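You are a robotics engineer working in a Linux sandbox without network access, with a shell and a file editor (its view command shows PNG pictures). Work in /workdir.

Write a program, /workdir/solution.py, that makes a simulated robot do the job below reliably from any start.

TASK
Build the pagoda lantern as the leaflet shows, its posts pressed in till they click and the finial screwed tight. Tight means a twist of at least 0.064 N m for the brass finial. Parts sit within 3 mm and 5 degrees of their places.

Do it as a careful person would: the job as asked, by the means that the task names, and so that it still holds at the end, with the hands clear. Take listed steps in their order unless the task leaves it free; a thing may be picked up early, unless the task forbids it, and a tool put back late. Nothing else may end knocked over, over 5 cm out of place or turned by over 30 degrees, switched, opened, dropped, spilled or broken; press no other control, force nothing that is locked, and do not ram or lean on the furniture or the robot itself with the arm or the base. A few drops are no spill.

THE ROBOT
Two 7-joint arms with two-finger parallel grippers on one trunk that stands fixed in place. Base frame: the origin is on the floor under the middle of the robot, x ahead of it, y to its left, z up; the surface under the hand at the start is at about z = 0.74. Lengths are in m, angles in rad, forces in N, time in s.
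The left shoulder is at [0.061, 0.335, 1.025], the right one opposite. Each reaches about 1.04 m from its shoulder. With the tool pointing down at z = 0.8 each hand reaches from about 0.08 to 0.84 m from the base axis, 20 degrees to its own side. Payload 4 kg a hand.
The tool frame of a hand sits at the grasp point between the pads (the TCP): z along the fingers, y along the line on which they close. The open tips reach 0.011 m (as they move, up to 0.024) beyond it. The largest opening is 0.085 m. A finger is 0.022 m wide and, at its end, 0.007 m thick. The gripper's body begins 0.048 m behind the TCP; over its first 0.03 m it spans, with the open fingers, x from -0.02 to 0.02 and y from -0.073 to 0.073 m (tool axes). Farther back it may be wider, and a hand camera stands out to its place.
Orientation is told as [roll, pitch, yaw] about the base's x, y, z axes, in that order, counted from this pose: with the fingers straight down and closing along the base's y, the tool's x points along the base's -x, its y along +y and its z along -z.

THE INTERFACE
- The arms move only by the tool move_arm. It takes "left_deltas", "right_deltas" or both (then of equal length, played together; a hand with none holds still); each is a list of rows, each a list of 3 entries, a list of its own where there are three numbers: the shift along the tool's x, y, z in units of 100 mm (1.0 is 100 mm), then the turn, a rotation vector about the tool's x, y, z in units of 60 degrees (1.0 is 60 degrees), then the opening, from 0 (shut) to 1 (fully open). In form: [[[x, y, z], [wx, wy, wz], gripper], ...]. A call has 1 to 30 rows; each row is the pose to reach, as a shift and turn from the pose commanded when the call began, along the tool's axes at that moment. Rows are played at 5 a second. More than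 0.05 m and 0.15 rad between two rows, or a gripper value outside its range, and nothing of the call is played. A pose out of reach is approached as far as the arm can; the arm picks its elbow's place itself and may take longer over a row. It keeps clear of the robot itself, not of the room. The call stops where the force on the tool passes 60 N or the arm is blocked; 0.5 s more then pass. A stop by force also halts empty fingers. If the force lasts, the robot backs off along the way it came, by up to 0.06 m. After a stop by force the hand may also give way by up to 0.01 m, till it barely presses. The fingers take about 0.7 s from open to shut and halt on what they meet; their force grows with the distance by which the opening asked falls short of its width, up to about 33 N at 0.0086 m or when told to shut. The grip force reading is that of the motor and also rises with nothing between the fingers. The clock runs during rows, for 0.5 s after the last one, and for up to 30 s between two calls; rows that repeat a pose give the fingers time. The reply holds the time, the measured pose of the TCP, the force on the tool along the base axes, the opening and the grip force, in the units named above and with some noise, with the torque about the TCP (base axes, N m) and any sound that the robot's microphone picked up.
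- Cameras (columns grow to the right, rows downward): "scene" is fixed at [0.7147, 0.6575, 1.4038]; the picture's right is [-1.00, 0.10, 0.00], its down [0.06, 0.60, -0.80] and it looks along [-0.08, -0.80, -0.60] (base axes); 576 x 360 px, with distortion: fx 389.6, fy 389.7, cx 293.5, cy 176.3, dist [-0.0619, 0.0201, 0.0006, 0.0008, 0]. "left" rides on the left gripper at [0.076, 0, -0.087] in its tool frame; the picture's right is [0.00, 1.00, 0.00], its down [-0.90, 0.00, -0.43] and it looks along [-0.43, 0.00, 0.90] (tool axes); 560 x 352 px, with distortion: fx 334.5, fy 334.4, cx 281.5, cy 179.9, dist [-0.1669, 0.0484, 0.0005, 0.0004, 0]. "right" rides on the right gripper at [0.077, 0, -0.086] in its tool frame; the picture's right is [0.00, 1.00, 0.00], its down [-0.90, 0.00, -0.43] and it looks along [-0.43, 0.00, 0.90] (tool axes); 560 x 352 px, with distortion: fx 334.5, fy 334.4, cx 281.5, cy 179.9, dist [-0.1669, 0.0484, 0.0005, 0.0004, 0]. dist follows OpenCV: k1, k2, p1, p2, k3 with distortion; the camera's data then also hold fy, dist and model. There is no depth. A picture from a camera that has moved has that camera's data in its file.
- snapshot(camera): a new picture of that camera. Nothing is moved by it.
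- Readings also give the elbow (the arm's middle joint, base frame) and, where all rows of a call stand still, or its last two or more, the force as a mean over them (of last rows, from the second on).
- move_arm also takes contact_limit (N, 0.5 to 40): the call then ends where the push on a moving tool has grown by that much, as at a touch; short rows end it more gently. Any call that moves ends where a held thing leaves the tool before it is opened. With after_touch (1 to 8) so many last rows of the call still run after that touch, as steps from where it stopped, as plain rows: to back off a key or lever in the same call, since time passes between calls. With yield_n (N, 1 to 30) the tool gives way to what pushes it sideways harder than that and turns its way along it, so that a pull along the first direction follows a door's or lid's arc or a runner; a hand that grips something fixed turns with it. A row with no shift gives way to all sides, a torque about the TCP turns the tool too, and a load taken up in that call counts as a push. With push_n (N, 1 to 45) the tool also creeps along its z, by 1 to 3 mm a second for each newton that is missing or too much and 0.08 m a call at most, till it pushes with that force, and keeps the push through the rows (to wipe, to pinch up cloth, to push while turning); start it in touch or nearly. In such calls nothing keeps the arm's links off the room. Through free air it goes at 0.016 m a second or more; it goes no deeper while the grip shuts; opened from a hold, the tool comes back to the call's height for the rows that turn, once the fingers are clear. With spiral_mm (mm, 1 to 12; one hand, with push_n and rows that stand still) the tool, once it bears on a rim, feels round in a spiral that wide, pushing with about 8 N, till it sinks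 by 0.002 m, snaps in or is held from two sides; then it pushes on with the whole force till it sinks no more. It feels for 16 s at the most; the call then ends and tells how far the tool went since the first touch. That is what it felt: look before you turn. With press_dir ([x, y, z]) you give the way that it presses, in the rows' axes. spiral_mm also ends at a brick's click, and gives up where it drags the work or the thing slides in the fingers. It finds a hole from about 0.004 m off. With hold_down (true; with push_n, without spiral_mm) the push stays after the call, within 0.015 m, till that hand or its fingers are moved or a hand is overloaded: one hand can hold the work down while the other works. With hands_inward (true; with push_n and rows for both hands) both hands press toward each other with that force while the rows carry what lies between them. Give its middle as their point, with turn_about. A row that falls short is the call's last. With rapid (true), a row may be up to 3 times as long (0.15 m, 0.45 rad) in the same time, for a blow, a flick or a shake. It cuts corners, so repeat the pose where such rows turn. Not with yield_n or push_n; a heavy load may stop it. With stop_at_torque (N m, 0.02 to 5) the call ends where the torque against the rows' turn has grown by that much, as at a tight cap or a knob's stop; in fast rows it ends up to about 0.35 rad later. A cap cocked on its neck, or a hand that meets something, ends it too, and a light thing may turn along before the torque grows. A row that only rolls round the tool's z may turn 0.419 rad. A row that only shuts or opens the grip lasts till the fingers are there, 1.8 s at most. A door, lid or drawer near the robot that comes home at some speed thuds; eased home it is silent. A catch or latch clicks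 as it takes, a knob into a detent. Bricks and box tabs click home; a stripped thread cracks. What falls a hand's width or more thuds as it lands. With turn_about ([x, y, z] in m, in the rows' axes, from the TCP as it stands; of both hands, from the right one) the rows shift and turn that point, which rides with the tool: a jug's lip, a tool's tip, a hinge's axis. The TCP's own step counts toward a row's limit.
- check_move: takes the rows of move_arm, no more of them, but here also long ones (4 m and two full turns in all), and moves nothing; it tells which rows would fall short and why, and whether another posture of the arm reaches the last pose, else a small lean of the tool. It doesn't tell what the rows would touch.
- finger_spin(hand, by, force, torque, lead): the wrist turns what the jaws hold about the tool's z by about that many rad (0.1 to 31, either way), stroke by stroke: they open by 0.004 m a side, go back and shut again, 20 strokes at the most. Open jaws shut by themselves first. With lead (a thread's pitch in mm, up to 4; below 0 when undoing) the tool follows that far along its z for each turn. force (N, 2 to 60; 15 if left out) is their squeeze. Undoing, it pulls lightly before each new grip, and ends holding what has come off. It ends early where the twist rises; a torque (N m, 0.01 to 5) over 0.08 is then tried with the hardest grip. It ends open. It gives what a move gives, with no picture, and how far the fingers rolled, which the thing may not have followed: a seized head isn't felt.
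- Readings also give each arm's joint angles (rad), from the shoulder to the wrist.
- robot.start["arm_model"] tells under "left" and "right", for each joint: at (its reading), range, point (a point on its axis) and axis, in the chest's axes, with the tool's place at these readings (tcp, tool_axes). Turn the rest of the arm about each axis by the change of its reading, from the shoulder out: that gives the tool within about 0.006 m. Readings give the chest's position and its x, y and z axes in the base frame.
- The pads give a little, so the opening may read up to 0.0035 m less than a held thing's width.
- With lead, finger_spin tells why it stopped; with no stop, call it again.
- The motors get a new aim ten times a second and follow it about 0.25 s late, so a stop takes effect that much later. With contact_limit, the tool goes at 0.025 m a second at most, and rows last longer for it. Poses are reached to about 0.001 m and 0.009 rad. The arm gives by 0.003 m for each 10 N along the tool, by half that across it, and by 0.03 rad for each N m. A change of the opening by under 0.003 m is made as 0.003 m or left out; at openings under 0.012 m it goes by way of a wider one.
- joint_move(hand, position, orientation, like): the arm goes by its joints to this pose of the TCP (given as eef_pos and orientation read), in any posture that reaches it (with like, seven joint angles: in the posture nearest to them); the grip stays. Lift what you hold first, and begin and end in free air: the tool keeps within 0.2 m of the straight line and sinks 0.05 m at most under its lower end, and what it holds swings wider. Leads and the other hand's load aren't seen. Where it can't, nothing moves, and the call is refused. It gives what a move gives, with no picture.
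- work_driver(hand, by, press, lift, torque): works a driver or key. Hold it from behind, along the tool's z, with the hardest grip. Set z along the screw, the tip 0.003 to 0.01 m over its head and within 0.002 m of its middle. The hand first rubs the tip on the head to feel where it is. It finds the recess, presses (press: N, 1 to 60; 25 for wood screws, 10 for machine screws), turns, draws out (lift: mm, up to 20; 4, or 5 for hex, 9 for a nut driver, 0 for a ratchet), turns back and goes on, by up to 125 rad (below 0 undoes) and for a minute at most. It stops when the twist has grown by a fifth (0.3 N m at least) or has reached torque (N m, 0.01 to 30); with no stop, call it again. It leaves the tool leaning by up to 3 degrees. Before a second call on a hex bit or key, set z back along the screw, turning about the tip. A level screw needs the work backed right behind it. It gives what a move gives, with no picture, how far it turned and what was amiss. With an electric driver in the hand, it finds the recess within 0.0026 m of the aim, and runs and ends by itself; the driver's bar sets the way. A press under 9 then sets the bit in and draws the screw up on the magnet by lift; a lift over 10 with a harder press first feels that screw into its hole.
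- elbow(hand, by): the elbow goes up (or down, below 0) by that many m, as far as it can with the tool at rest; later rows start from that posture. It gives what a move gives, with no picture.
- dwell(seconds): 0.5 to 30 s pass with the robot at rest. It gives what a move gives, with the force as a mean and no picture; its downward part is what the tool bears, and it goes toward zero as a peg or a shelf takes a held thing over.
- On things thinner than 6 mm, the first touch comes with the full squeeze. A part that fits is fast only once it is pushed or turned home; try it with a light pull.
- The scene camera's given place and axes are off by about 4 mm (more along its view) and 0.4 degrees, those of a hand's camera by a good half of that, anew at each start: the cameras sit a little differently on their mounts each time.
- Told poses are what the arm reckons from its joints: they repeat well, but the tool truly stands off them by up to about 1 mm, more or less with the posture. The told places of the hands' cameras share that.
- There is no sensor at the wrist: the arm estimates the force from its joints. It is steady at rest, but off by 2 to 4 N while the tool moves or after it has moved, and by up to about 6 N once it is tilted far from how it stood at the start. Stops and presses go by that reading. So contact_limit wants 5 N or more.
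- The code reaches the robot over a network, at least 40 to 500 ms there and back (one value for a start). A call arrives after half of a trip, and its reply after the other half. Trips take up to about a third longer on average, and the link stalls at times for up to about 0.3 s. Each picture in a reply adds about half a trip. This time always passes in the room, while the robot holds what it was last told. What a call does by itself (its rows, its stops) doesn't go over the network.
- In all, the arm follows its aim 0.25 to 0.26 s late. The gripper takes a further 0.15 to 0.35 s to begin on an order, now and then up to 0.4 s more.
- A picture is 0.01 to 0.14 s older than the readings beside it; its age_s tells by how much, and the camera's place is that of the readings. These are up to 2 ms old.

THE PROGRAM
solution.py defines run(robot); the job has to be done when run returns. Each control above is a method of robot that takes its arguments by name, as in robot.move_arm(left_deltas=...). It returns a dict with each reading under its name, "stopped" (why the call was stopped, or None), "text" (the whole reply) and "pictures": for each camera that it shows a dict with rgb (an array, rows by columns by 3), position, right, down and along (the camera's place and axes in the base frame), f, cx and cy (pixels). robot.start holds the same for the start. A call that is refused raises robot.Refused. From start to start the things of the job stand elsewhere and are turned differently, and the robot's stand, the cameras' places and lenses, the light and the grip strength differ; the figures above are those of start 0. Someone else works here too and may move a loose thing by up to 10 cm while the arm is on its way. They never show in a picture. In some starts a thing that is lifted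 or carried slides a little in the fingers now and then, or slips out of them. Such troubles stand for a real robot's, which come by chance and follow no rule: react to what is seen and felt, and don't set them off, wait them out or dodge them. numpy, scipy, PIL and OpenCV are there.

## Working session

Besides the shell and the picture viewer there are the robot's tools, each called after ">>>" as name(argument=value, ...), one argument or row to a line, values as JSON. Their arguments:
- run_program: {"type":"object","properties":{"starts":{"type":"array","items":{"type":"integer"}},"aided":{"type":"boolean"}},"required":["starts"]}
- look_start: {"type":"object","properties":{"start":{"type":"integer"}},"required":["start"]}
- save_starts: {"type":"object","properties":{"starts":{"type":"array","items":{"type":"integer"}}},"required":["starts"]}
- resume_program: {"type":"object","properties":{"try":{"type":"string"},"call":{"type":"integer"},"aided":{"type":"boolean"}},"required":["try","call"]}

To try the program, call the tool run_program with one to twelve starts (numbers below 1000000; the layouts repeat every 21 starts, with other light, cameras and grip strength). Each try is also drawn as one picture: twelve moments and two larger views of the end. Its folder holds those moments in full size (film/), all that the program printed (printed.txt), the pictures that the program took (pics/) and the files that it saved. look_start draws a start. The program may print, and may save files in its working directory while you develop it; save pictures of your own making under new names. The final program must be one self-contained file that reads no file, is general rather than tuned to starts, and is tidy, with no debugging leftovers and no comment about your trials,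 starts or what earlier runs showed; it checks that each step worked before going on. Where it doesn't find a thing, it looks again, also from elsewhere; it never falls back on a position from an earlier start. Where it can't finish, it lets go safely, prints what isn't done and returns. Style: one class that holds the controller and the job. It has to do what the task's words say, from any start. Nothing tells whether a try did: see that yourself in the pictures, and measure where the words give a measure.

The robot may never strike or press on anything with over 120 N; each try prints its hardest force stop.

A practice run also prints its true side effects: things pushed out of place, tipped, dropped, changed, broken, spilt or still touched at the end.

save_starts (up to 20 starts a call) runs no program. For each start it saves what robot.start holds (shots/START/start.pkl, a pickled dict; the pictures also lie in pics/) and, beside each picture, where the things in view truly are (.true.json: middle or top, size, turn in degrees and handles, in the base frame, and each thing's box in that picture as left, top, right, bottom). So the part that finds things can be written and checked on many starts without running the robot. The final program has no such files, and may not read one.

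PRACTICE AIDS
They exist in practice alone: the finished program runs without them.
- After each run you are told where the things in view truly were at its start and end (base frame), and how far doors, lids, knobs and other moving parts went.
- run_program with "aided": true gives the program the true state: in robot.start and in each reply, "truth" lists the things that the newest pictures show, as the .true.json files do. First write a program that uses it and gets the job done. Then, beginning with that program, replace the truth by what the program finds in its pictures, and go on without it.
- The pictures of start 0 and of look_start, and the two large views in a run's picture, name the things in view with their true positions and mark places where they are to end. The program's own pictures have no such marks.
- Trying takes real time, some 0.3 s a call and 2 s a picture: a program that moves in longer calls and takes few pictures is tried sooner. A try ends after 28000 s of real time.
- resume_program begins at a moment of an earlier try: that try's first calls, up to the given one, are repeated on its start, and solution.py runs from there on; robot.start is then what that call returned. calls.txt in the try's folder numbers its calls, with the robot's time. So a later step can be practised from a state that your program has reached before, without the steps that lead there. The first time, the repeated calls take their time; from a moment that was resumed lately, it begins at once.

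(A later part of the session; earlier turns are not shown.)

```bash
cd /workdir; cat src/d1_fit.py src/d2_find.py src/d3_fallen.py
```

```text
    # ---------------------------------------------------------------- fitting shapes to pictures

    def look(self, hand):
        """Takes a picture with a hand's camera; a held thing is taken to have moved along with that camera."""
        self.call("snapshot", camera=hand)
        picture = self.reading["pictures"][hand]
        lens = np.array([[picture["f"], 0, picture["cx"]], [0, picture["fy"], picture["cy"]], [0, 0, 1]])
        view = Record(hand=hand, rgb=picture["rgb"].astype(np.float32), told=told_camera(picture), lens=lens,
                      distortion=np.array(picture["dist"], float), opening=self.reading[hand + "_opening"],
                      tool=self.measured(hand))
        if self.held:
            self.held.thing.pose = view.told @ self.rig[hand] @ np.linalg.inv(self.held.grip)
            self.held.grip = np.linalg.inv(self.held.thing.pose) @ view.tool
        self.rig[hand] = np.linalg.inv(view.told) @ view.tool
        return view

    def camera(self, view):
        return view.told @ self.mount[view.hand]

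    def sample(self, view, pixels):
        """The picture's colours at pixels, balanced so that the table is grey."""
        columns, rows = np.moveaxis(pixels.astype(np.float32), -1, 0)
        return cv2.remap(view.rgb, columns, rows, cv2.INTER_LINEAR, borderMode=cv2.BORDER_REPLICATE) * self.balance[view.hand]

    def scene(self, view, things):
        """The bodies in a picture: the given things, then all others, then the hand."""
        others = [other for other in self.things if not any(other is thing for thing in things)]
        return [(thing.pose, SHAPES[thing.kind]) for thing in things + others] + [(view.tool, hand_shape(view.opening))]

    def outline(self, view, things):
        """Points on the things' visible outlines, with their pixels, normals and the colours on both sides."""
        camera, points, tangents, inner = self.camera(view), [], [], []
        for thing in things:
            for piece in SHAPES[thing.kind]:
                corners = placed(thing.pose, piece.points)
                local = (corners - camera[:3, 3]) @ camera[:3, :3]
                if piece.sharp and local[:, 2].min() > 0.02:
                    flat = (local[:, :2] / local[:, 2:] * view.lens[0, 0]).astype(np.float32)
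                    ring = cv2.convexHull(flat, returnPoints=False).ravel()
                    ring = np.append(ring, ring[0])
                    lengths = np.append(0, np.cumsum(np.linalg.norm(np.diff(flat[ring], axis=0), axis=1)))
                    side, share = np.divmod(np.interp(np.arange(1, lengths[-1], 3), lengths, range(len(ring))), 1)
                    start, end = corners[ring[side.astype(int)]], corners[ring[side.astype(int) + 1]]
                    points += list(start + share[:, None] * (end - start))
                    tangents += list(unit(end - start))
                    inner += [piece.colour] * len(side)
        points, tangents, inner = np.reshape(points, (-1, 3)), np.reshape(tangents, (-1, 3)), np.array(inner, "U5")
        pixels = project(view, camera, points)
        normals = unit(project(view, camera, points + 1e-4 * tangents) - pixels) @ [[0, -1], [1, 0]]
        shown = np.flatnonzero(((pixels > 3) & (pixels < np.array(view.rgb.shape[1::-1]) - 4)).all(1))
        outer = inner.copy()
        if len(shown):
            probes = pixels[shown] + np.array([-1.6, 0.3, 2.0])[:, None, None] * normals[shown]
            hits = cast(camera[:3, 3], rays_through(view, camera, probes), self.scene(view, things))
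            owner, colour, depth = (hit.reshape(3, -1) for hit in hits)
            outer[shown] = colour[2]
            far = np.linalg.norm(points[shown] - camera[:3, 3], axis=1)
            shown = shown[(owner[0] < len(things)) & (colour[0] == inner[shown]) & (depth[0] > far - 0.03)
                          & (colour[1:] != inner[shown]).all(0) & (colour != "hand").all(0)]
        return Record(points=points[shown], pixels=pixels[shown], normals=normals[shown],
                      inner=inner[shown], outer=outer[shown])

    def edges(self, view, things, reach):
        """Looks across the things' outlines, as far as the reach, for the edges that the picture has."""
        marks = self.outline(view, things)
        marks.found = np.zeros(len(marks.points), bool)
        if not len(marks.points):
            return marks
        far = np.linalg.norm(marks.points.mean(0) - view.told[:3, 3])
        span = max(reach * view.lens[0, 0] / far, 2.0)
        steps = np.arange(-span - 1.5, span + 1.51, 0.25)
        lines = marks.pixels[:, None] + steps[:, None] * marks.normals[:, None]
        along = marks.normals[:, None, ::-1] * (1, -1)
        colours = sum(self.sample(view, lines + shift * along) for shift in (-1, 0, 1)) / 3
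        change = np.zeros(colours[:, 12:, 0].shape)
        for names, sign in ((marks.inner, 1), (marks.outer, -1)):
            for name in set(names):
                like = likeness(colours[names == name], name or "table")
                change[names == name] += np.maximum(sign * (like[:, :-12] - like[:, 12:]), 0)
        slope = 4 * np.linalg.norm(gaussian_filter1d(colours, 2.4, axis=1, order=1), axis=-1)[:, 6:-6]
        peak = (slope[:, 1:-1] >= slope[:, :-2]) & (slope[:, 1:-1] > slope[:, 2:])
        strength = peak * (slope * np.minimum(change, 1))[:, 1:-1]
        best = (strength / (1 + (steps[7:-7] / span) ** 2)).argmax(1)
        before, at, after = (np.take_along_axis(slope, best[:, None] + step, 1)[:, 0] for step in range(3))
        offsets = steps[best + 7] + 0.125 * (before - after) / np.minimum(before - 2 * at + after, -1e-6)
        marks.pixels = marks.pixels + offsets[:, None] * marks.normals
        marks.found = strength[np.arange(len(best)), best] > 4
        return marks

    def fit(self, thing, views, slack, reach=0.008, mount_slack=0.0):
        """Moves a thing and what it holds till their outlines lie on the pictures' edges; tells the share that does.

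        The slack says how freely it shifts along, and turns about, the base's axes; the mount's slack says
        the same of the camera of the first view.
        """
        things = self.group(thing)
        hand, scales = views[0].hand, np.concatenate([slack, mount_slack * np.ones(6)])
        for share in (1, 0.6, 0.3, 0.1, 0.05):
            marks = [self.edges(view, things, share * reach) for view in views]
            pivot = pose(*middle(thing))

            def errors(change):
                motion, mount = pivot @ nudge(change[:6]) @ np.linalg.inv(pivot), nudge(change[6:])
                return np.concatenate([((project(view, self.camera(view) @ mount, placed(motion, mark.points))
                                         - mark.pixels) * mark.normals).sum(1)[mark.found]
                                       for view, mark in zip(views, marks)])

            start, step = errors(np.zeros(12)), np.zeros(12)
            slopes = np.column_stack([(errors(0.01 * change) - start) / 0.01 for change in np.diag(scales)])
            for width in np.geomspace(max(2 * np.abs(start).mean() if len(start) else 0, 0.5), 0.4 + share, 8):
                weighted = slopes.T / (1 + ((start + slopes @ step) / width) ** 2)
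                step = np.linalg.solve(weighted @ slopes + np.eye(12), -weighted @ start)
            left = errors(step * scales)
            self.put(thing, pivot @ nudge((step * scales)[:6]) @ np.linalg.inv(pivot) @ thing.pose)
            self.mount[hand] = self.mount[hand] @ nudge((step * scales)[6:])
        return (abs(left) < 1).sum() / max(sum(len(mark.found) for mark in marks), 20)


    # ---------------------------------------------------------------- finding the things

    def group(self, thing):
        return [thing] + [other for other in self.things if other.holder is thing]

    def put(self, thing, where):
        motion = where @ np.linalg.inv(thing.pose)
        for member in self.group(thing):
            member.pose = motion @ member.pose

    def evidence(self, views, colour, height):
        """For each picture, how far every other cell of the map looks like a material, and which it shows."""
        likes, shown = [], []
        for view in views:
            camera = self.camera(view)
            pixels = project(view, camera, MAP_POINTS + height * UP)
            fingers = project(view, camera, placed(view.tool, np.array([[PAD, 0, fingertip(view.opening)]])))
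            likes.append(likeness(self.sample(view, pixels), colour))
            shown.append(((pixels > 0) & (pixels < (view.rgb.shape[1] - 1, fingers[0, 1] - 2))).all(-1))
        return np.array(likes) * shown, np.array(shown)

    def matches(self, thing, stance, views):
        """The places at which the pictures have the colours of a thing in that stance, with their scores."""
        half = int(np.linalg.norm(placed(stance, box_points(BOXES[thing.kind][0]))[:, :2], axis=1).max() / 2 / CELL) + 4
        x, y = np.mgrid[-half:half + 1, -half:half + 1] * 2 * CELL
        bodies = [(stance @ np.linalg.inv(thing.pose) @ member.pose, SHAPES[member.kind])
                  for member in self.group(thing) if member.kind != "pane"]
        rays = unit(np.stack([x, y, 0 * x + TABLE - 20], -1)).reshape(-1, 3)
        owner, colour, depth = (hits.reshape(x.shape) for hits in cast(20 * UP, rays, bodies))
        height = 20 - np.minimum(depth, 20)
        patches = [(colour == name) & (height // 0.012 == level) for name in COLOURS
                   for level in np.unique(height[colour == name] // 0.012)]
        total = sum(np.sqrt(patch.sum()) for patch in patches)
        rim = binary_dilation(owner >= 0, iterations=3) & ~binary_dilation(owner >= 0)
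        layers = [(colour[patch][0], height[patch].mean(), patch / np.sqrt(patch.sum()) / total)
                  for patch in sorted(patches, key=np.sum)]
        layers += [(*layers[-1][:2], -0.5 * rim / rim.sum()), ("table", TABLE, 0.4 * rim / rim.sum())]
        yaws = np.arange(64) * np.pi / 32
        scores = np.zeros((len(yaws), *MAP_POINTS.shape[:2]), np.float32)
        for name, level, weights in layers:
            likes, shown = self.evidence(views, name, level)
            mean = (likes.sum(0) / (shown.sum(0) + 0.3)).astype(np.float32)
            for score, yaw in zip(scores, yaws):
                turn = cv2.getRotationMatrix2D((half, half), np.degrees(yaw), 1)
                score += cv2.filter2D(mean, -1, cv2.warpAffine(weights, turn, x.shape))
        peaks = (scores > 0.45) & (scores == maximum_filter(scores, (25, 9, 9), mode="wrap"))
        return [(scores[way, row, column], pose(*MAP_POINTS[row, column, :2], 0.0, yaws[way]) @ stance)
                for way, row, column in np.argwhere(peaks)]

    def locate(self, thing, views, slack=ON_TABLE, reach=0.008, least=0.5):
        """Refines a thing's pose, and tells whether the pictures show it there; if not, its pose stays."""
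        before = thing.pose
        if self.fit(thing, views, slack, reach) > least:
            return True
        self.put(thing, before)
        return False

    def find(self, thing, views):
        """Searches the whole table for a thing that is broad enough to stand out; tells whether it was found."""
        if thing.kind in ("post", "pane"):
            return False
        matches = [match for stance in stances(thing.kind) for match in self.matches(thing, stance, views)]
        tried = []
        for _, where in sorted(matches, key=lambda match: -match[0]):
            if len(tried) < 30 and not any(upright(where) and upright(other) and distance(where, other) < 0.012
                                           for other in tried):
                tried.append(where)
                self.put(thing, where)
                if self.locate(thing, views, reach=min(max(BOXES[thing.kind][0]) / 4, 0.024), least=0.6):
                    return True
        return False

    def confirm(self, thing, view):
        """Makes sure from a close view that a thing is where it was, and refines its pose."""
        if not self.locate(thing.holder or thing, [view]):
            raise Setback(f"the {(thing.holder or thing).kind} is no longer where it was")
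        if thing.holder and not self.locate(thing, [view], IN_PLACE, 0.003, 0.4):
            thing.holder = None
            raise Setback(f"the {thing.kind} is not in its place")

    def view_of(self, hand, thing, yaw=0.0, lean=0.44):
        """Looks at a thing from nearby, with the hand turned and leaning as nearly like this as it can."""
        yaws, leans = (a.ravel() for a in np.meshgrid(np.arange(-13, 14) / 10, np.arange(-4, 18) / 20))
        targets = tool(*middle(thing), self.bearing(hand, thing.pose) + yaws, leans) @ pose(0.002, 0.0, -0.175)
        cost = 0.1 * self.strain(hand, raised(targets, 0.02), 0.55) + (yaws - yaw) ** 2 + 4 * (leans - lean) ** 2
        if not np.isfinite(cost).any():
            raise Setback(f"the {thing.kind} is out of reach")
        self.travel(hand, targets[cost.argmin()], FULL_OPENING)
        return self.look(hand)

    def views_round(self, hand, thing):
        return [self.view_of(hand, thing, *way) for way in ((-1.3, 0.25), (0.0, 0.7), (0.0, -0.1), (1.3, 0.25))]

    def overview(self, attempt):
        """Pictures of the whole table from above, taken from other places at each attempt."""
        shift = 0.03 * min(attempt, 1) * np.array([np.cos(2.4 * attempt), np.sin(2.4 * attempt)])
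        views = []
        for hand in sorted(HANDS, key=lambda hand: -distance(self.aim[hand], self.rest_pose(hand))):
            for spot in ((0.5, 0.1), (0.66, 0.1), (0.66, 0.32), (0.5, 0.32)):
                x, y = spot + shift
                self.travel(hand, tool(x, y * np.sign(self.shoulder[hand][1]), 1.08, 0.0, 0.5), FULL_OPENING)
                views.append(self.look(hand))
        return views

    def calibrate(self, views):
        """Finds each camera's colour cast from the table, and how it truly sits from views round the plinth."""
        for hand in HANDS:
            colours = np.concatenate([view.rgb[:200:4, ::4].reshape(-1, 3) for view in views if view.hand == hand])
            greys = colours[(colours.max(1) < 1.35 * colours.min(1)) & (colours.min(1) > 80)]
            self.balance[hand], self.mount[hand] = 160 / np.median(greys, 0), np.eye(4)
        matches = self.matches(self.plinth, pose(z=TABLE), views)
        if not matches:
            raise Setback("the plinth is not to be seen")
        self.plinth.pose = max(matches, key=lambda match: match[0])[1]
        for hand in (views[-1].hand, views[0].hand):
            own = [view for view in views if view.hand == hand] + self.views_round(hand, self.plinth)
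            if self.fit(self.plinth, own, ON_TABLE, 0.012, ON_MOUNT) < 0.6:
                raise Setback("the plinth is no longer where it was")

    def map_table(self, views):
        """Maps where the table is bare, and gives a height to all else on it that doesn't belong to the job."""
        self.clutter = np.full(MAP_SIZE, TABLE, np.float32)
        known = self.padded(self.heights(self.things), 0.012)[::2, ::2] > TABLE + 0.013
        grey = self.evidence(views, "table", TABLE)[0].max(0) > 0.5
        patches = label(binary_opening(grey | known, iterations=3))[0]
        table = patches == np.bincount(patches.ravel())[1:].argmax() + 1
        foreign = binary_opening(np.maximum.accumulate(table & ~known) & ~table, iterations=3)
        heights = foreign * np.minimum(0.05 + 1.2 * CELL * distance_transform_edt(foreign), 0.15)
        self.clutter += np.kron(heights, np.ones((2, 2)))
        self.bare = np.kron(table, np.ones((2, 2))) > 0

    def seek(self, thing, views):
        """Looks for a thing where it was, then where it may have fallen, then all over; tells whether it was found."""
        if thing.holder and (thing.holder is self.plinth or thing.last_held is None):
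            return True
        before = thing.pose
        if self.locate(thing, views, IN_PLACE if thing.holder else ON_TABLE):
            return True
        if self.recover(thing, views) or self.find(thing, views):
            thing.holder = None
            return True
        self.put(thing, before)
        return False

    def survey(self, attempt):
        """Looks the table over, and finds every thing that isn't where it was."""
        views = self.overview(attempt)
        if self.bare is None:
            self.calibrate(views)
        missing = [thing.kind for thing in self.things if not self.seek(thing, views)]
        if self.bare is None or not missing:
            self.map_table(views)
        if missing:
            raise Setback(f"the {missing[0]} is not to be seen")

    # ---------------------------------------------------------------- finding a part that has fallen

    def surplus(self, thing, view):
        """A picture that is 1 where it has a thing's colour, 0 where something else accounts for that, else -1."""
        colour = SHAPES[thing.kind][0].colour
        covered = {name: np.zeros(view.rgb.shape[:2], np.uint8) for name in (colour, "hand")}
        for frame, solids in self.scene(view, [thing])[1:]:
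            for piece in solids:
                if piece.colour in covered:
                    pixels = project(view, self.camera(view), placed(frame, piece.points)).round().astype(np.int32)
                    cv2.fillConvexPoly(covered[piece.colour], cv2.convexHull(pixels), 1)
        picture = 2 * likeness(view.rgb * self.balance[view.hand], colour) - 1
        picture = np.minimum(picture, ~binary_dilation(covered[colour], iterations=2))
        return np.where(covered["hand"], 0, picture).astype(np.float32)

    def search(self, thing, views):
        """The resting pose, near where a thing was last held, in which it best covers the surplus of its colour."""
        pictures, random = [self.surplus(thing, view) for view in views], np.random.default_rng(0)
        ground = self.heights([other for other in self.things if other is not thing])
        body = solid("", np.vstack([piece.points for piece in SHAPES[thing.kind]]))
        points = random.uniform(body.points.min(0), body.points.max(0), (500, 3))
        points = points[(points @ body.planes[:, :3].T + body.planes[:, 3]).max(1) < 0][:100]
        centre = points.mean(0)
        points -= centre

        def seen(spots):
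            for view, picture in zip(views, pictures):
                pixels = project(view, self.camera(view), spots).astype(np.float32)
                yield cv2.remap(picture, pixels, None, cv2.INTER_LINEAR), pixels - pixels.mean(1, keepdims=True)

        def scores(poses):
            cover = sum(values.mean(1) * np.sqrt(abs(np.linalg.det(pixels.transpose(0, 2, 1) @ pixels)))
                        for values, pixels in seen(placed(poses, points)))
            return cover * (1 - 20 * np.minimum(abs(self.headroom(poses, points, ground)), 0.02))

        floor = MAP_POINTS[np.linalg.norm(MAP_POINTS[..., :2] - thing.last_held, axis=-1) < SCATTER]
        spots = floor + (TABLE + np.arange(1, 28)[:, None, None] * 0.008) * UP
        seeds = spots.reshape(-1, 3)[np.argsort(-sum(values for values, _ in seen(spots)), axis=None)[:200]]
        yaw, roll = random.uniform(0, 2 * np.pi, (2, 6000))
        lean = np.clip(random.uniform(-1, 2, 6000), 0, 1) * np.pi / 2
        poses = pose(*random.choice(seeds, 6000).T, yaw, lean) @ pose(*random.choice(points, 6000).T, roll)
        sizes = np.outer(np.linspace(0, 1, 20), np.repeat([0.01, 0.25], 3))
        for spread in np.geomspace(1, 0.05, 12):
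            best = poses[np.argsort(-scores(poses))[:100]]
            steps = spread * sizes * random.normal(size=(100, 20, 6))
            poses = (best[:, None] @ pose(*np.moveaxis(steps, -1, 0))).reshape(-1, 4, 4)
        return best[0] @ pose(*-centre)

    def pin_down(self, thing, views):
        """Fits a roughly placed thing either end up, and tells the share of its outline that the pictures show.

        The votive's ends look alike; its top is taken to point up, or away from where it fell.
        """
        away, fits = middle(thing) - (*thing.last_held, TABLE - 0.05), []
        ends = sorted([thing.pose, thing.pose @ pose(z=BOXES[thing.kind][0][3], lean=np.pi)],
                      key=lambda end: -end[:3, 2] @ away)
        for end in ends[:1 if thing.kind == "votive" else 2]:
            for roll in (0.0, 0.5, 1.0):
                thing.pose = end @ pose(yaw=roll)
                fits.append((self.fit(thing, views, ANYHOW, 0.01), thing.pose))
        share, best = max(fits, key=lambda fit: fit[0])
        if upright(best):
            thing.pose = pose(*best[:3, 3], yaw_of(best))
            if not self.locate(thing, views, SLIDING, least=share - 0.05):
                thing.pose = best
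        else:
            thing.pose = pose(*best[:3, 3], np.arctan2(-best[1, 2], -best[0, 2]), np.arccos(best[2, 2]))
        return share

    def recover(self, thing, views):
        """Looks for a part round where it was last held, however it lies, and tells whether it was found."""
        if thing.last_held is None or thing.kind in ("plinth", "pane"):
            return False
        thing.pose = self.search(thing, views)
        return (self.pin_down(thing, views) > 0.4
                and self.pin_down(thing, views + self.views_round(self.nearest_hand(thing), thing)) > 0.6)
```

```bash
cd /workdir; cat src/e_job.py; cat dev/lib2.py; cat dev/log.py; cat dev/slip2.py; cat dev/mk.sh
```

```text
    # ---------------------------------------------------------------- handling the parts

    def take(self, plan):
        """Looks at a thing from just above and grips it there; tells whether the plan still suited it."""
        hand, thing, rule = plan.hand, plan.thing, GRIPS[plan.thing.kind]
        expected = thing.pose @ plan.grip
        self.travel(hand, raised(expected, 0.045), rule.gap)
        self.confirm(thing, self.look(hand))
        target = thing.pose @ plan.grip
        if distance(target, expected) > 0.008 or abs(target[:3, :3] - expected[:3, :3]).max() > 0.15:
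            return False
        self.move(hand, raised(target, self.aim[hand][2, 3] - target[2, 3]))
        if self.feel(hand, target, 7.0, 0.005) and self.aim[hand][2, 3] > target[2, 3] + 0.002:
            raise Setback(f"something is in the way of the {thing.kind}")
        error = np.linalg.inv(target) @ self.measured(hand)
        if abs(self.jaws(hand, 0.0) - rule.width) > min(0.005, 0.65 * rule.width):
            self.jaws(hand, rule.gap)
            raise Setback(f"the fingers missed the {thing.kind}")
        self.held = Record(hand=hand, thing=thing, origin=thing.pose, holder=thing.holder,
                           grip=plan.grip @ pose(error[0, 3], 0.0, error[2, 3], lean=error[2, 0]))
        thing.holder = None
        self.gauge(self.look(hand), IN_PLACE, 0.003)
        return True

    def gauge(self, view, slack, reach):
        """Measures in a picture how the held thing sits in the hand."""
        self.locate(self.held.thing, [view], slack, reach)
        self.held.grip = np.linalg.inv(self.held.thing.pose) @ view.tool

    def let_go(self, where):
        """Opens the jaws round a thing that has come to rest at a pose, and lifts the hand off it."""
        hand, thing, self.held = self.held.hand, self.held.thing, None
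        thing.pose, thing.last_held = where, where[:2, 3]
        self.jaws(hand, GRIPS[thing.kind].gap)
        self.move(hand, raised(self.aim[hand], 0.045), 0.015)

    def line_up(self, goal):
        """Holds the thing's foot steady at a pose in free air."""
        hand, grip = self.held.hand, self.held.grip
        self.move(hand, goal @ grip)
        for _ in range(3):
            error = goal[:3, 3] - (self.measured(hand) @ np.linalg.inv(grip))[:3, 3]
            if np.hypot(*error[:2]) < 0.0004:
                break
            self.play(hand, [pose(*(0.8 * error)) @ self.aim[hand]] * 2)

    def descend(self, goal):
        """Lowers the held thing straight down till it bears, and tells how far that is above a goal."""
        hand = self.held.hand
        self.feel(hand, raised(self.aim[hand], -self.shortfall(goal) - 0.006))
        return self.shortfall(goal)

    def shortfall(self, goal):
        return self.measured(self.held.hand)[2, 3] - (goal @ self.held.grip)[2, 3]

    def lower(self, goal, entry=0.0, short=np.inf, push=6):
        """Lowers the held thing into a goal, feeling round at its mouth if need be; tells how far it stays above."""
        self.line_up(raised(goal, entry + SLIDE + 0.004))
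        if self.descend(goal) > max(short, entry - 0.015):
            self.push(self.held.hand, push, 3, spiral_mm=5)
        for _ in range(2):
            if 0.015 < self.shortfall(goal) < entry - 0.015:
                self.descend(goal)
        return self.shortfall(goal)

    def set_down(self, goal):
        """Carries the held thing to a pose on the table or in its block, and leaves it there."""
        self.travel(self.held.hand, goal @ self.held.grip)
        if self.held.thing.kind in ("post", "pane") and upright(goal):
            self.lower(goal, 0.02, 0.009)
        else:
            self.lower(goal)
        self.let_go(goal)

    def put_aside(self, thing, stopovers, later):
        """Puts a thing down at the stopover that costs least in all; tells whether there is a way."""
        plan = self.plan([thing], stopovers, self.things, later)
        if plan and self.take(plan):
            self.set_down(stopovers[plan.goal])
        return plan is not None

    def fetch(self, kind):
        """Takes a part in a grip that suits a free seat, by way of the table if need be, and tells that seat."""
        for _ in range(8):
            parts = self.loose(kind, self.things)
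            strays = [part for part in parts if part.holder is None]
            plan = self.next_plan(strays or parts, self.things)
            if strays and (plan is None or (plan.cost > STOPOVER + 1 and kind == "votive")):
                goals = self.plinth.pose @ np.concatenate(self.free_seats(kind, self.things))
                others = [other for other in self.things if other is not strays[0]]
                if self.put_aside(strays[0], *self.stopovers(strays[0], goals, others)):
                    continue
            plan = plan or self.next_plan(parts, self.things)
            if plan is None:
                break
            if kind == "roof":
                self.confirm(self.plinth, self.view_of(plan.hand, self.plinth))
            if self.take(plan):
                return plan.seat
        raise Setback(f"the hands can't bring the {kind} to its place")

    def aim_at(self, seat):
        """Carries the held part above a seat, looks at both, and tells where that seat truly is."""
        hand, kind = self.held.hand, self.held.thing.kind
        self.travel(hand, self.plinth.pose @ seat @ self.held.grip)
        view = self.look(hand)
        if kind in ("votive", "roof", "finial"):
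            self.gauge(view, SLIDING, 0.008)
        if kind == "finial":
            roof = next(thing for thing in self.things if thing.kind == "roof")
            self.confirm(roof, view)
            return pose(*(roof.pose[:2, 3] - self.plinth.pose[:2, 3])) @ self.plinth.pose @ seat
        if kind != "roof":
            self.confirm(self.plinth, view)
        return self.plinth.pose @ seat

    def sound_post(self, goal):
        """Touches the plinth beside a socket with the held post, to learn how far it has slid in the fingers."""
        beside = pose(*0.25 * (self.plinth.pose[:2, 3] - goal[:2, 3]), PARTS["post"].entry) @ goal
        self.move(self.held.hand, raised(self.aim[self.held.hand], 0.025), 0.01)
        self.held.grip = pose(z=self.lower(beside)) @ self.held.grip

    def insert(self, kind):
        """Fetches a part and puts it into a seat; it is let go only once it is felt to be in."""
        seat, rule = self.fetch(kind), PARTS[kind]
        part = self.held.thing
        for _ in range(4):
            goal = self.aim_at(seat)
            self.clicked = False
            part.short = self.lower(goal, rule.entry, rule.short, rule.push)
            if -0.004 < part.short < rule.short or self.clicked:
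                part.holder, part.home = self.plinth, kind == "post" and self.clicked
                part.short = THREAD_LENGTH if kind == "finial" else part.short
                self.let_go(goal)
                return
            if kind == "post":
                self.sound_post(self.plinth.pose @ seat)
        raise Setback(f"the {kind} doesn't go into its place")

    def press(self, part, forces):
        """Presses on a part's top with shut fingers, harder until it clicks; tells how far it stood too high."""
        top = placed(part.pose, np.array([[0, 0, BOXES[part.kind][0][3]]]))[0]
        yaws = np.arange(-6, 7) / 4
        if part.kind == "pane":
            yaws = yaw_of(part.pose) + np.array([-0.7, 0.0, 0.7, np.pi - 0.7, np.pi, np.pi + 0.7])
        yaw, lean = (a.ravel() for a in np.meshgrid(yaws, [0.0, 0.15, 0.25, 0.35, 0.45]))
        tip = pose(np.where(lean > 0, PAD - 0.001, 0.0), 0.0, -fingertip(0.0))
        hand, target = self.easiest(tool(*top, yaw, lean) @ tip, [other for other in self.things if other is not part])
        self.travel(hand, raised(target, 0.02 if part.kind == "post" else 0.05), 0.0)
        self.clicked = False
        self.feel(hand, raised(target, -0.008), 6.0, 0.003)
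        height = self.measured(hand)[2, 3] - target[2, 3]
        for force in forces:
            if height > -0.004 and not self.clicked:
                self.push(hand, force, 6)
        self.move(hand, raised(target, max(height, 0) + 0.02), 0.01)
        if height < -0.004:
            part.holder = None
            raise Setback(f"the {part.kind} is not in its place")
        return height

    # ---------------------------------------------------------------- the steps of the job

    def bring_plinth_into_reach(self):
        """Slides the empty plinth a little by its ring if one of its sides is out of reach."""
        for bearable in (4.5, 6.0, 6.0):
            if self.rehearse(self.plinth.pose)[0] < bearable:
                return
            for place in self.plinth_places()[:25]:
                plan = self.plan([self.plinth], place[None], self.things)
                if plan and self.rehearse(place)[0] < 4:
                    break
            else:
                return
            if self.take(plan):
                self.move(plan.hand, raised(self.aim[plan.hand], 0.002))
                self.move(plan.hand, raised(place @ self.held.grip, 0.002), 0.005)
                self.feel(plan.hand, raised(place @ self.held.grip, -0.001))
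                self.let_go(place)
                self.confirm(self.plinth, self.look(plan.hand))

    def clear_finial(self):
        """Lays the finial aside beforehand if the finished lantern would be in the way of the hand."""
        finial = self.loose("finial", self.things)[0]
        later = [thing for thing in self.rehearse(self.plinth.pose)[1] if thing.kind != "finial"]
        for _ in range(3):
            stopovers, cost = self.stopovers(finial, self.plinth.pose @ seats("finial")[0], later)
            waiting = self.plan([finial], stopovers, later, cost)
            now = self.plan([finial], stopovers, self.things, cost)
            if now is None or (waiting and waiting.cost < now.cost + 1):
                return
            self.put_aside(finial, stopovers, cost)

    def active_hand(self):
        return max(HANDS, key=lambda hand: distance(self.aim[hand], self.rest_pose(hand)))

    def finish_post(self, post):
        self.press(post, (15, 25, 35, 45))
        if not self.clicked:
            raise Setback("a post doesn't click")

    def finish_pane(self, pane):
        self.finish_resting(pane)
        if pane.short > 0.002 and not any(self.press(pane, (8,)) < 0.002 for _ in range(3)):
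            raise Setback("a pane doesn't go down its grooves")

    def finish_finial(self, finial):
        """Runs the finial down in strokes about its own axis, for which the tool may lean, and tightens it."""
        rule, stroke = GRIPS["finial"], 1.05
        hand = self.nearest_hand(finial)
        facing = self.bearing(hand, finial.pose)

        def grip(yaw, lean):
            point = finial.pose[:3, 3] + rule.height * UP
            return tool(*point, facing + yaw, lean) @ pose(z=PAD - fingertip(rule.width))

        def least_lean(yaws, rise):
            for lean in np.arange(13) / 20:
                if np.isfinite(self.strain(hand, raised(grip(yaws, lean), rise))).all():
                    return lean
            raise Setback("the finial is out of reach")

        def turn(yaw, lean, **options):
            now = tool_numbers(self.aim[hand], facing)[3:5] - (facing, 0)
            count = int(np.hypot(yaw - now[0], lean - now[1]) / 0.13) + 1
            return self.play(hand, grip(*np.linspace(now, (yaw, lean), count + 1)[1:].T), **options)

        lean = max(least_lean(np.array([-stroke, stroke]), 0.01), least_lean(0.0, 0.05))
        self.travel(hand, raised(grip(0.0, lean), 0.045), rule.gap)
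        self.confirm(finial, self.look(hand))
        self.move(hand, raised(grip(0.0, lean), 0.04))
        self.feel(hand, grip(0.0, lean), 7.0)
        for _ in range(50):
            turn(stroke, lean)
            self.trim(hand, 0.5)
            if self.jaws(hand, 0.021) < 0.0235:
                finial.holder = None
                raise Setback("the finial is off its stud")
            stopped = turn(-stroke, lean, stop_at_torque=0.15)
            advance = (stroke + facing - tool_numbers(self.aim[hand], facing)[3]) * THREAD_PITCH / (2 * np.pi)
            finial.pose = raised(finial.pose, -np.clip(finial.short, 0, advance))
            finial.short -= advance
            self.jaws(hand, rule.gap)
            if finial.short < THREAD_PITCH * (0.5 if stopped else -0.1):
                turn(0.0, least_lean(0.0, 0.0))
                if self.tighten(hand) and self.tighten(hand):
                    turn(0.0, lean)
                    return
        raise Setback("the finial doesn't come tight")

    def tighten(self, hand):
        """Twists the finial on, and tells whether it stood firm against more than the twist wanted."""
        stopped = self.call("finger_spin", hand=hand, by=0.7, lead=THREAD_PITCH * 1e3, torque=TIGHT)
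        self.aim[hand] = self.measured(hand)
        return stopped and "torque asked for" in self.reading["stopped"]

    def finish_resting(self, part):
        self.confirm(part, self.look(self.active_hand()))

    def assemble(self):
        """Goes on with the leaflet's steps from wherever the lantern has got to."""
        if len(self.group(self.plinth)) == 1:
            self.bring_plinth_into_reach()
        if self.loose("roof", self.things):
            self.clear_finial()
        finishes = {"post": self.finish_post, "pane": self.finish_pane, "finial": self.finish_finial}
        for kind in PARTS:
            while not all(thing.home for thing in self.things if thing.kind == kind):
                part = next((part for part in self.group(self.plinth) if part.kind == kind and not part.home), None)
                if part is None:
                    self.insert(kind)
                else:
                    finishes.get(kind, self.finish_resting)(part)
                    part.home = True

    def free_hands(self):
        """Puts back what is held or, failing that, sets it down where it is."""
        held = self.held
        if held:
            try:
                self.set_down(held.origin)
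                held.thing.holder = held.holder
            finally:
                if self.held:
                    self.descend(held.origin)
                    self.let_go(self.measured(held.hand) @ np.linalg.inv(held.grip))

    def undone(self):
        return [thing.kind for thing in self.things if thing.kind in PARTS and not thing.home]

    def build(self):
        """Does the job, looking the table over anew after each setback, and leaves the hands empty and clear."""
        setbacks = []
        while self.undone() and setbacks.count(len(self.undone())) < PATIENCE:
            try:
                if self.bare is None:
                    for hand in HANDS:
                        self.swing(hand, self.rest_pose(hand))
                self.free_hands()
                self.survey(len(setbacks))
                self.assemble()
            except (Setback, self.robot.Refused) as trouble:
                print("Setback:", trouble)
                setbacks.append(len(self.undone()))
        for step in (self.free_hands, lambda: self.rest("left"), lambda: self.rest("right")):
            try:
                step()
            except (Setback, self.robot.Refused) as trouble:
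                print("Setback:", trouble)
        print("Not done: " + ", ".join(self.undone()) if self.undone() else "Done: the lantern is built.")


def run(robot):
    LanternBuilder(robot).build()
import sys,pickle,os,glob
os.environ['OMP_NUM_THREADS']='1'
sys.path.insert(0,'/workdir/dev')
import numpy as np, cv2
np.set_printoptions(suppress=True,linewidth=200,precision=4)
import final as F
from final import *
def load(run,n):
    d=pickle.load(open('/workdir/runs/%s/v%03d.pkl'%(run,n),'rb'))
    v=Record(**d['view']); v.rgb=v.rgb.astype(np.float32)
    b=LanternBuilder.__new__(LanternBuilder)
    b.things=[Record(kind=k,pose=p,holder=h,home=m,last_held=None,short=0) for k,p,h,m in d['things']]
    for t in b.things:
        if t.holder is not None: t.holder=b.things[t.holder]
    b.plinth=b.things[0]; b.mount=d['mount']; b.balance=d['balance']; b.reading={'time_s':d['time']}
    b.held=d['held'] and Record(hand=v.hand,thing=b.things[d['held'][0]],grip=d['held'][1])
    return b,v
def draw(b,v,things,scale=2,col=(0,0,255)):
    im=cv2.resize(v.rgb.astype(np.uint8)[...,::-1],None,fx=scale,fy=scale,interpolation=cv2.INTER_CUBIC).copy()
    m=b.outline(v,things)
    for p in m.pixels: cv2.circle(im,tuple(int(x) for x in ((p+.5)*scale-.5).round()),1,col,-1)
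    return im


import pickle as _pk, time as _tm, builtins as _bi
_log=open('log.txt','w',buffering=1); _S=Record(n=0,truth=[],b=None,depth=0)
np.set_printoptions(suppress=True,linewidth=200)
def print(*a):
    _bi.print(*a,file=_log)
    if str(a[0]).startswith(('Not','Done','Setback')): _bi.print(*a)
def _wrap(name,show):
    f=getattr(LanternBuilder,name)
    def g(self,*a,**k):
        _S.b=self; r=f(self,*a,**k); s=show(self,r,*a,**k)
        if s: print('%6.1f'%self.reading['time_s'],name,s)
        return r
    setattr(LanternBuilder,name,g)
def _call(self,r,control,**k):
    if control=='snapshot': return
    x=[l[:110] for l in self.reading['text'].split('\n') if not l.startswith(('left_','right_','left j','right j','chest','time_s')) and 'changed by as much' not in l and 'grown by' not in l]
    return x and control+' '+str(x)
_wrap('call',_call)
_q=open('q.txt','w',buffering=1)
def _cq(s,r,control,**k):
    h=k.get('hand') or k.get('camera') or ('left' if 'left_deltas' in k else 'right')
    _bi.print(h,s.reading['time_s'],*s.reading[h+'_joint angles'],*tool_numbers(s.measured(h)).round(4),s.reading[h+'_opening'],*s.reading[h+'_contact_force'],file=_q)
_wrap('call',_cq)
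_NAMES={'lantern plinth':'plinth','grooved post':'post','post block':'post block','fretwork pane':'pane','pane block':'pane block','pink votive':'votive','pagoda roof':'roof','brass finial':'finial'}
class _Robot:
    def __init__(s,r): s._r=r
    def __getattr__(s,n): return getattr(s._r,n)
    def snapshot(s,**k):
        r=s._r.snapshot(**k); _S.truth=r.get('truth') or []; return r
def _look(s,v,hand):
    _S.n+=1; v.n=_S.n; v.truth=_S.truth
    _pk.dump(dict(view={**vars(v),'rgb':v.rgb.astype(np.uint8)},time=s.reading['time_s'],mount=dict(s.mount),balance=dict(s.balance),
      things=[(t.kind,t.pose,None if t.holder is None else [o is t.holder for o in s.things].index(True),t.home) for t in s.things],
      held=s.held and ([o is s.held.thing for o in s.things].index(True),s.held.grip)),open('v%03d.pkl'%_S.n,'wb'))
_wrap('look',_look)
def _err(t,views):
    c=placed(t.pose,np.array([[0,0,BOXES[t.kind][-1][3]/2]]))[0]
    ts=[x for v in views for x in v.truth if _NAMES.get(x['name'])==t.kind]
    if not ts: return ''
    x=min(ts,key=lambda x:np.linalg.norm(c-x['centre'])); return 'err %s tilt %s'%(((c-x['centre'])*1e3).round(1),x['tilt'])
_fit=LanternBuilder.fit
def _f(s,t,views,slack,*a,**k):
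    b=t.pose; q=_fit(s,t,views,slack,*a,**k)
    if (q>0.3 or len(views)==1) and slack is not ANYHOW: print('%6.1f'%s.reading['time_s'],'  fit v%d'%views[-1].n,t.kind,'q %.2f'%q,'d',((t.pose[:3,3]-b[:3,3])*1e3).round(1),_err(t,views))
    return q
LanternBuilder.fit=_f
_wrap('calibrate',lambda s,r,v:' '.join('%s %s %s'%(h,(s.mount[h][:3,3]*1e3).round(1),(Rotation.from_matrix(s.mount[h][:3,:3]).as_rotvec()*1e3).round(1)) for h in HANDS))
def _map(s,r,v):
    h=s.heights(s.things); im=np.dstack([np.clip((h-TABLE)*1700,0,255),s.bare*120,(s.clutter>TABLE)*160]).astype(np.uint8); cv2.imwrite('map%03d.png'%_S.n,im[::-1,::-1])
    _pk.dump(dict(things=[(t.kind,t.pose,None if t.holder is None else [o is t.holder for o in s.things].index(True),t.home) for t in s.things],clutter=s.clutter,bare=s.bare,shoulder=s.shoulder),open('state%03d.pk'%_S.n,'wb'))
    return 'cpu %.0f'%_tm.process_time()
_wrap('map_table',_map)
_wrap('take',lambda s,r,p:'%s %s %s cost %.1f %s op %.4f cpu %.0f'%(p.thing.kind,p.hand,r,p.cost,tool_numbers(s.aim[p.hand]).round(3).tolist(),s.reading[p.hand+'_opening'],_tm.process_time()))
_wrap('descend',lambda s,r,g:'short %.1f off %s'%(r*1e3,(((s.measured(s.held.hand)@np.linalg.inv(s.held.grip))[:2,3]-g[:2,3])*1e3).round(1)))
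_wrap('lower',lambda s,r,*a:'%s short %.1f %s'%(s.held.thing.kind,r*1e3,tool_numbers(s.aim[s.held.hand]).round(3).tolist()))
_wrap('press',lambda s,r,p,*a:'%s height %.1f %s'%(p.kind,r*1e3,s.clicked))
_wrap('push',lambda s,r,h,f,*a,**k:'%s F %s'%(f,s.reading[h+'_contact_force']))
_wrap('put_aside',lambda s,r,t,*a:'%s -> %s %s up %.2f'%(t.kind,r,t.pose[:3,3].round(3),t.pose[2,2]))
_wrap('bring_plinth_into_reach',lambda s,r:'%s %.2f cpu %.0f'%(s.plinth.pose[:3,3].round(3),yaw_of(s.plinth.pose),_tm.process_time()))
_wrap('unwind',lambda s,r,h:'%s q %s'%(h,s.reading[h+'_joint angles']))
_wrap('pin_down',lambda s,r,t,v:'%s %.2f up %.2f %s %s'%(t.kind,r,t.pose[2,2],middle(t).round(3),_err(t,v)))
_wrap('find',lambda s,r,t,v:s.bare is not None and '%s %s'%(t.kind,r))
_run=run
def run(robot):
    try: _run(_Robot(robot))
    except Exception:
        import traceback; print(traceback.format_exc()); _bi.print('CRASH',traceback.format_exc()[-300:])

# ---- dev: one emulated slip per listed kind
_take=LanternBuilder.take
def _t(s,plan):
    if not hasattr(_S,'todo'):
        _S.rng=_rng(s); _S.todo={k:int(_S.rng.integers(n)) for k,n in _KINDS.items()}
    r=_take(s,plan); k=plan.thing.kind
    if r and k in _S.todo:
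        _S.todo[k]-=1
        if _S.todo[k]==-1: _S.drop=int(_S.rng.integers(5,12))
    return r
LanternBuilder.take=_t
#!/bin/bash
cd /workdir; cat src/{a_head,a2_shapes,b_arm,c_plan,d1_fit,d2_find,d3_fallen,e_job}.py > dev/final.py
cat dev/final.py "$@" > solution.py; python3 -m py_compile solution.py && wc -l solution.py
```

```bash
cd /workdir; ls runs | tail -30; for s in 43 44 46 47 48 49; do echo == $s; grep -n -E "Setback|pin_down|put_aside|Done|Not done" runs/024_start$s/log.txt | head -14; ls runs/024_start$s/state*; done; cat dev/slip.py
```

```text
021_start27
022_start10
022_start11
022_start12
022_start13
022_start24
022_start29
022_start3
022_start32
022_start8
023_start14
023_start15
023_start16
023_start17
023_start18
023_start19
023_start35
023_start36
023_start37
023_start38
023_start39
023_start40
024_start42
024_start43
024_start44
024_start45
024_start46
024_start47
024_start48
024_start49
== 43
19: 148.9 put_aside finial -> True [0.68  0.278 0.751] up 0.10
46:Setback: the post slipped out of the fingers
53: 301.8 pin_down post 0.76 up 0.09 [ 0.578 -0.044  0.776] err [-0.3 -0.1  4.4] tilt 90
54: 332.7 pin_down post 0.77 up 0.05 [ 0.577 -0.044  0.775] err [-1.   0.   2.5] tilt 90
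56: 332.7 put_aside post -> False [ 0.584 -0.102  0.772] up 0.05
72:Setback: the post is not in its place
79: 435.7 pin_down post 0.92 up 0.06 [ 0.577 -0.053  0.776] err [0.5 0.3 3.7] tilt 90
80: 467.0 pin_down post 0.87 up 0.00 [ 0.576 -0.053  0.771] err [-0.2  0.3 -0.6] tilt 90
83: 467.0 put_aside post -> False [ 0.573 -0.111  0.771] up 0.00
84:Setback: the hands can't bring the post to its place
94: 508.9 put_aside post -> False [ 0.573 -0.111  0.771] up 0.00
95:Setback: the hands can't bring the post to its place
105: 548.5 put_aside post -> False [ 0.573 -0.111  0.771] up 0.00
106:Setback: the hands can't bring the post to its place
runs/024_start43/state016.pk
runs/024_start43/state038.pk
runs/024_start43/state054.pk
runs/024_start43/state062.pk
runs/024_start43/state070.pk
runs/024_start43/state078.pk
runs/024_start43/state086.pk
== 44
17: 142.0 put_aside finial -> True [ 0.616 -0.34   0.751] up 0.10
54:Setback: the post slipped out of the fingers
61: 320.7 pin_down post 0.94 up -0.00 [ 0.616 -0.046  0.771] err [ 1.6 -0.9 -1.1] tilt 90
62: 349.3 pin_down post 0.90 up 0.03 [ 0.614 -0.047  0.77 ] err [ 0.3 -2.5 -2.1] tilt 90
64: 349.3 put_aside post -> False [ 0.659 -0.085  0.768] up 0.03
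65:Setback: the hands can't bring the post to its place
74: 388.5 put_aside post -> False [ 0.66  -0.084  0.768] up 0.03
75:Setback: the hands can't bring the post to its place
84: 423.8 put_aside post -> False [ 0.661 -0.083  0.768] up 0.03
85:Setback: the hands can't bring the post to its place
94: 461.0 put_aside post -> False [ 0.662 -0.082  0.768] up 0.03
95:Setback: the hands can't bring the post to its place
105: 509.3 put_aside post -> False [ 0.66  -0.084  0.768] up 0.03
106:Setback: the hands can't bring the post to its place
runs/024_start44/state016.pk
runs/024_start44/state041.pk
runs/024_start44/state049.pk
runs/024_start44/state057.pk
runs/024_start44/state065.pk
runs/024_start44/state073.pk
runs/024_start44/state081.pk
== 46
43:Setback: the post slipped out of the fingers
51: 269.6 pin_down post 0.89 up -0.00 [0.593 0.013 0.747] err [ 0.7 -0.8 -1.2] tilt 90
52: 299.8 pin_down post 0.83 up 0.00 [0.593 0.014 0.747] err [ 0.7 -0.5 -0.8] tilt 90
54: 299.8 put_aside post -> False [ 0.563 -0.037  0.747] up 0.00
67: 371.7 put_aside post -> False [ 0.563 -0.037  0.747] up 0.00
78: 411.6 put_aside post -> False [ 0.563 -0.037  0.747] up 0.00
79:Setback: the hands can't bring the post to its place
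89: 453.4 put_aside post -> False [ 0.563 -0.037  0.747] up 0.00
90:Setback: the hands can't bring the post to its place
99: 486.3 put_aside post -> False [ 0.563 -0.037  0.747] up 0.00
100:Setback: the hands can't bring the post to its place
109: 520.4 put_aside post -> False [ 0.563 -0.037  0.747] up 0.00
110:Setback: the hands can't bring the post to its place
119: 554.4 put_aside post -> False [ 0.563 -0.037  0.747] up 0.00
runs/024_start46/state016.pk
runs/024_start46/state042.pk
runs/024_start46/state056.pk
runs/024_start46/state064.pk
runs/024_start46/state072.pk
runs/024_start46/state080.pk
runs/024_start46/state088.pk
runs/024_start46/state096.pk
== 47
32:Setback: the post slipped out of the fingers
39: 206.8 pin_down post 0.00 up 0.21 [ 0.891 -0.002  0.973] err [127.5  22.5 161.7] tilt 0
41:Setback: the post is not to be seen
48: 242.5 pin_down post 0.75 up 0.02 [0.671 0.013 0.768] err [11.2  2.  -4.2] tilt 90
49: 270.9 pin_down post 0.86 up -0.20 [0.671 0.008 0.769] err [10.9 -2.6 -3.2] tilt 90
51: 270.9 put_aside post -> False [0.661 0.065 0.781] up -0.20
62: 319.6 put_aside post -> False [0.661 0.065 0.781] up -0.20
89:Setback: the post doesn't go into its place
98: 441.7 pin_down post 0.95 up -0.02 [ 0.691 -0.205  0.77 ] err [ 0.7  0.6 -0.4] tilt 91
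99: 467.4 pin_down post 0.92 up -0.02 [ 0.69  -0.206  0.77 ] err [ 0.5  0.4 -0.1] tilt 91
102: 467.4 put_aside post -> False [ 0.633 -0.197  0.771] up -0.02
103:Setback: the hands can't bring the post to its place
113: 503.6 put_aside post -> False [ 0.633 -0.197  0.771] up -0.02
114:Setback: the hands can't bring the post to its place
runs/024_start47/state016.pk
runs/024_start47/state041.pk
runs/024_start47/state062.pk
runs/024_start47/state070.pk
runs/024_start47/state078.pk
runs/024_start47/state086.pk
runs/024_start47/state094.pk
runs/024_start47/state102.pk
== 48
23: 125.1 put_aside finial -> True [0.752 0.388 0.74 ] up 1.00
52:Setback: the left hand was stopped on its way
63: 267.4 pin_down post 0.94 up 0.04 [ 0.677 -0.143  0.774] err [0.3 0.7 1.8] tilt 88
64: 291.1 pin_down post 0.93 up 0.03 [ 0.677 -0.143  0.774] err [0.1 1.  1.5] tilt 88
66: 291.1 put_aside post -> False [ 0.622 -0.124  0.772] up 0.03
76: 337.7 put_aside post -> False [ 0.622 -0.124  0.772] up 0.03
77:Setback: the hands can't bring the post to its place
86: 368.0 put_aside post -> False [ 0.622 -0.124  0.772] up 0.03
87:Setback: the hands can't bring the post to its place
97: 409.6 put_aside post -> False [ 0.622 -0.124  0.772] up 0.03
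98:Setback: the hands can't bring the post to its place
107: 444.7 put_aside post -> False [ 0.622 -0.124  0.772] up 0.03
108:Setback: the hands can't bring the post to its place
117: 479.1 put_aside post -> False [ 0.622 -0.124  0.772] up 0.03
runs/024_start48/state016.pk
runs/024_start48/state038.pk
runs/024_start48/state049.pk
runs/024_start48/state057.pk
runs/024_start48/state065.pk
runs/024_start48/state073.pk
runs/024_start48/state081.pk
runs/024_start48/state089.pk
== 49
18: 134.3 put_aside finial -> True [ 0.575 -0.069  0.751] up 0.10
24:Setback: the post slipped out of the fingers
31: 187.6 pin_down post 0.94 up -0.01 [ 0.73  -0.029  0.747] err [ 0.3  0.4 -0.8] tilt 90
32: 214.8 pin_down post 0.88 up -0.00 [ 0.73  -0.029  0.747] err [-0.   0.4 -0.5] tilt 90
35: 214.8 put_aside post -> False [ 0.672 -0.026  0.748] up -0.00
47: 296.4 put_aside post -> False [ 0.672 -0.026  0.748] up -0.00
57: 345.4 put_aside post -> False [ 0.672 -0.026  0.748] up -0.00
67: 379.2 put_aside post -> False [ 0.672 -0.026  0.748] up -0.00
68:Setback: the hands can't bring the post to its place
77: 416.5 put_aside post -> False [ 0.672 -0.025  0.748] up -0.00
78:Setback: the hands can't bring the post to its place
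87: 453.6 put_aside post -> False [ 0.672 -0.025  0.748] up -0.00
88:Setback: the hands can't bring the post to its place
98: 502.5 put_aside post -> False [ 0.672 -0.026  0.748] up -0.00
runs/024_start49/state016.pk
runs/024_start49/state032.pk
runs/024_start49/state049.pk
runs/024_start49/state057.pk
runs/024_start49/state065.pk
runs/024_start49/state073.pk
runs/024_start49/state081.pk
runs/024_start49/state089.pk

# ---- dev: emulated slips.  _S.drop = row of the next carry at which the jaws loosen
_S.drop=None
_play=LanternBuilder.play
def _p(s,hand,poses,**o):
    if _S.drop is None or not s.held or o or len(poses)<4 or s.held.thing.kind=='plinth': return _play(s,hand,poses,**o)
    k=min(_S.drop,len(poses)-1,24); _S.drop=None
    part=np.array(list(poses[:k+3])+[poses[min(k+2,len(poses)-1)]]*2)
    w=GRIPS[s.held.thing.kind].width+0.004
    rows=[[(10*st[:3,3]).tolist(),(Rotation.from_matrix(st[:3,:3]).as_rotvec()*3/np.pi).tolist(),(0.0 if i<k-1 else w/FULL_OPENING)] for i,st in enumerate(np.linalg.inv(s.aim[hand])@part)]
    s.call('move_arm',**{hand+'_deltas':rows}); s.aim[hand]=s.measured(hand)
    print('EMULATED drop of',s.held.thing.kind,'row',k,tool_numbers(s.aim[hand]).round(3))
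    _play(s,hand,[s.aim[hand]]*4)
    return True
LanternBuilder.play=_p
def _rng(s): return np.random.default_rng(int(s.robot.start['pictures']['left']['rgb'].sum())%100000)
```

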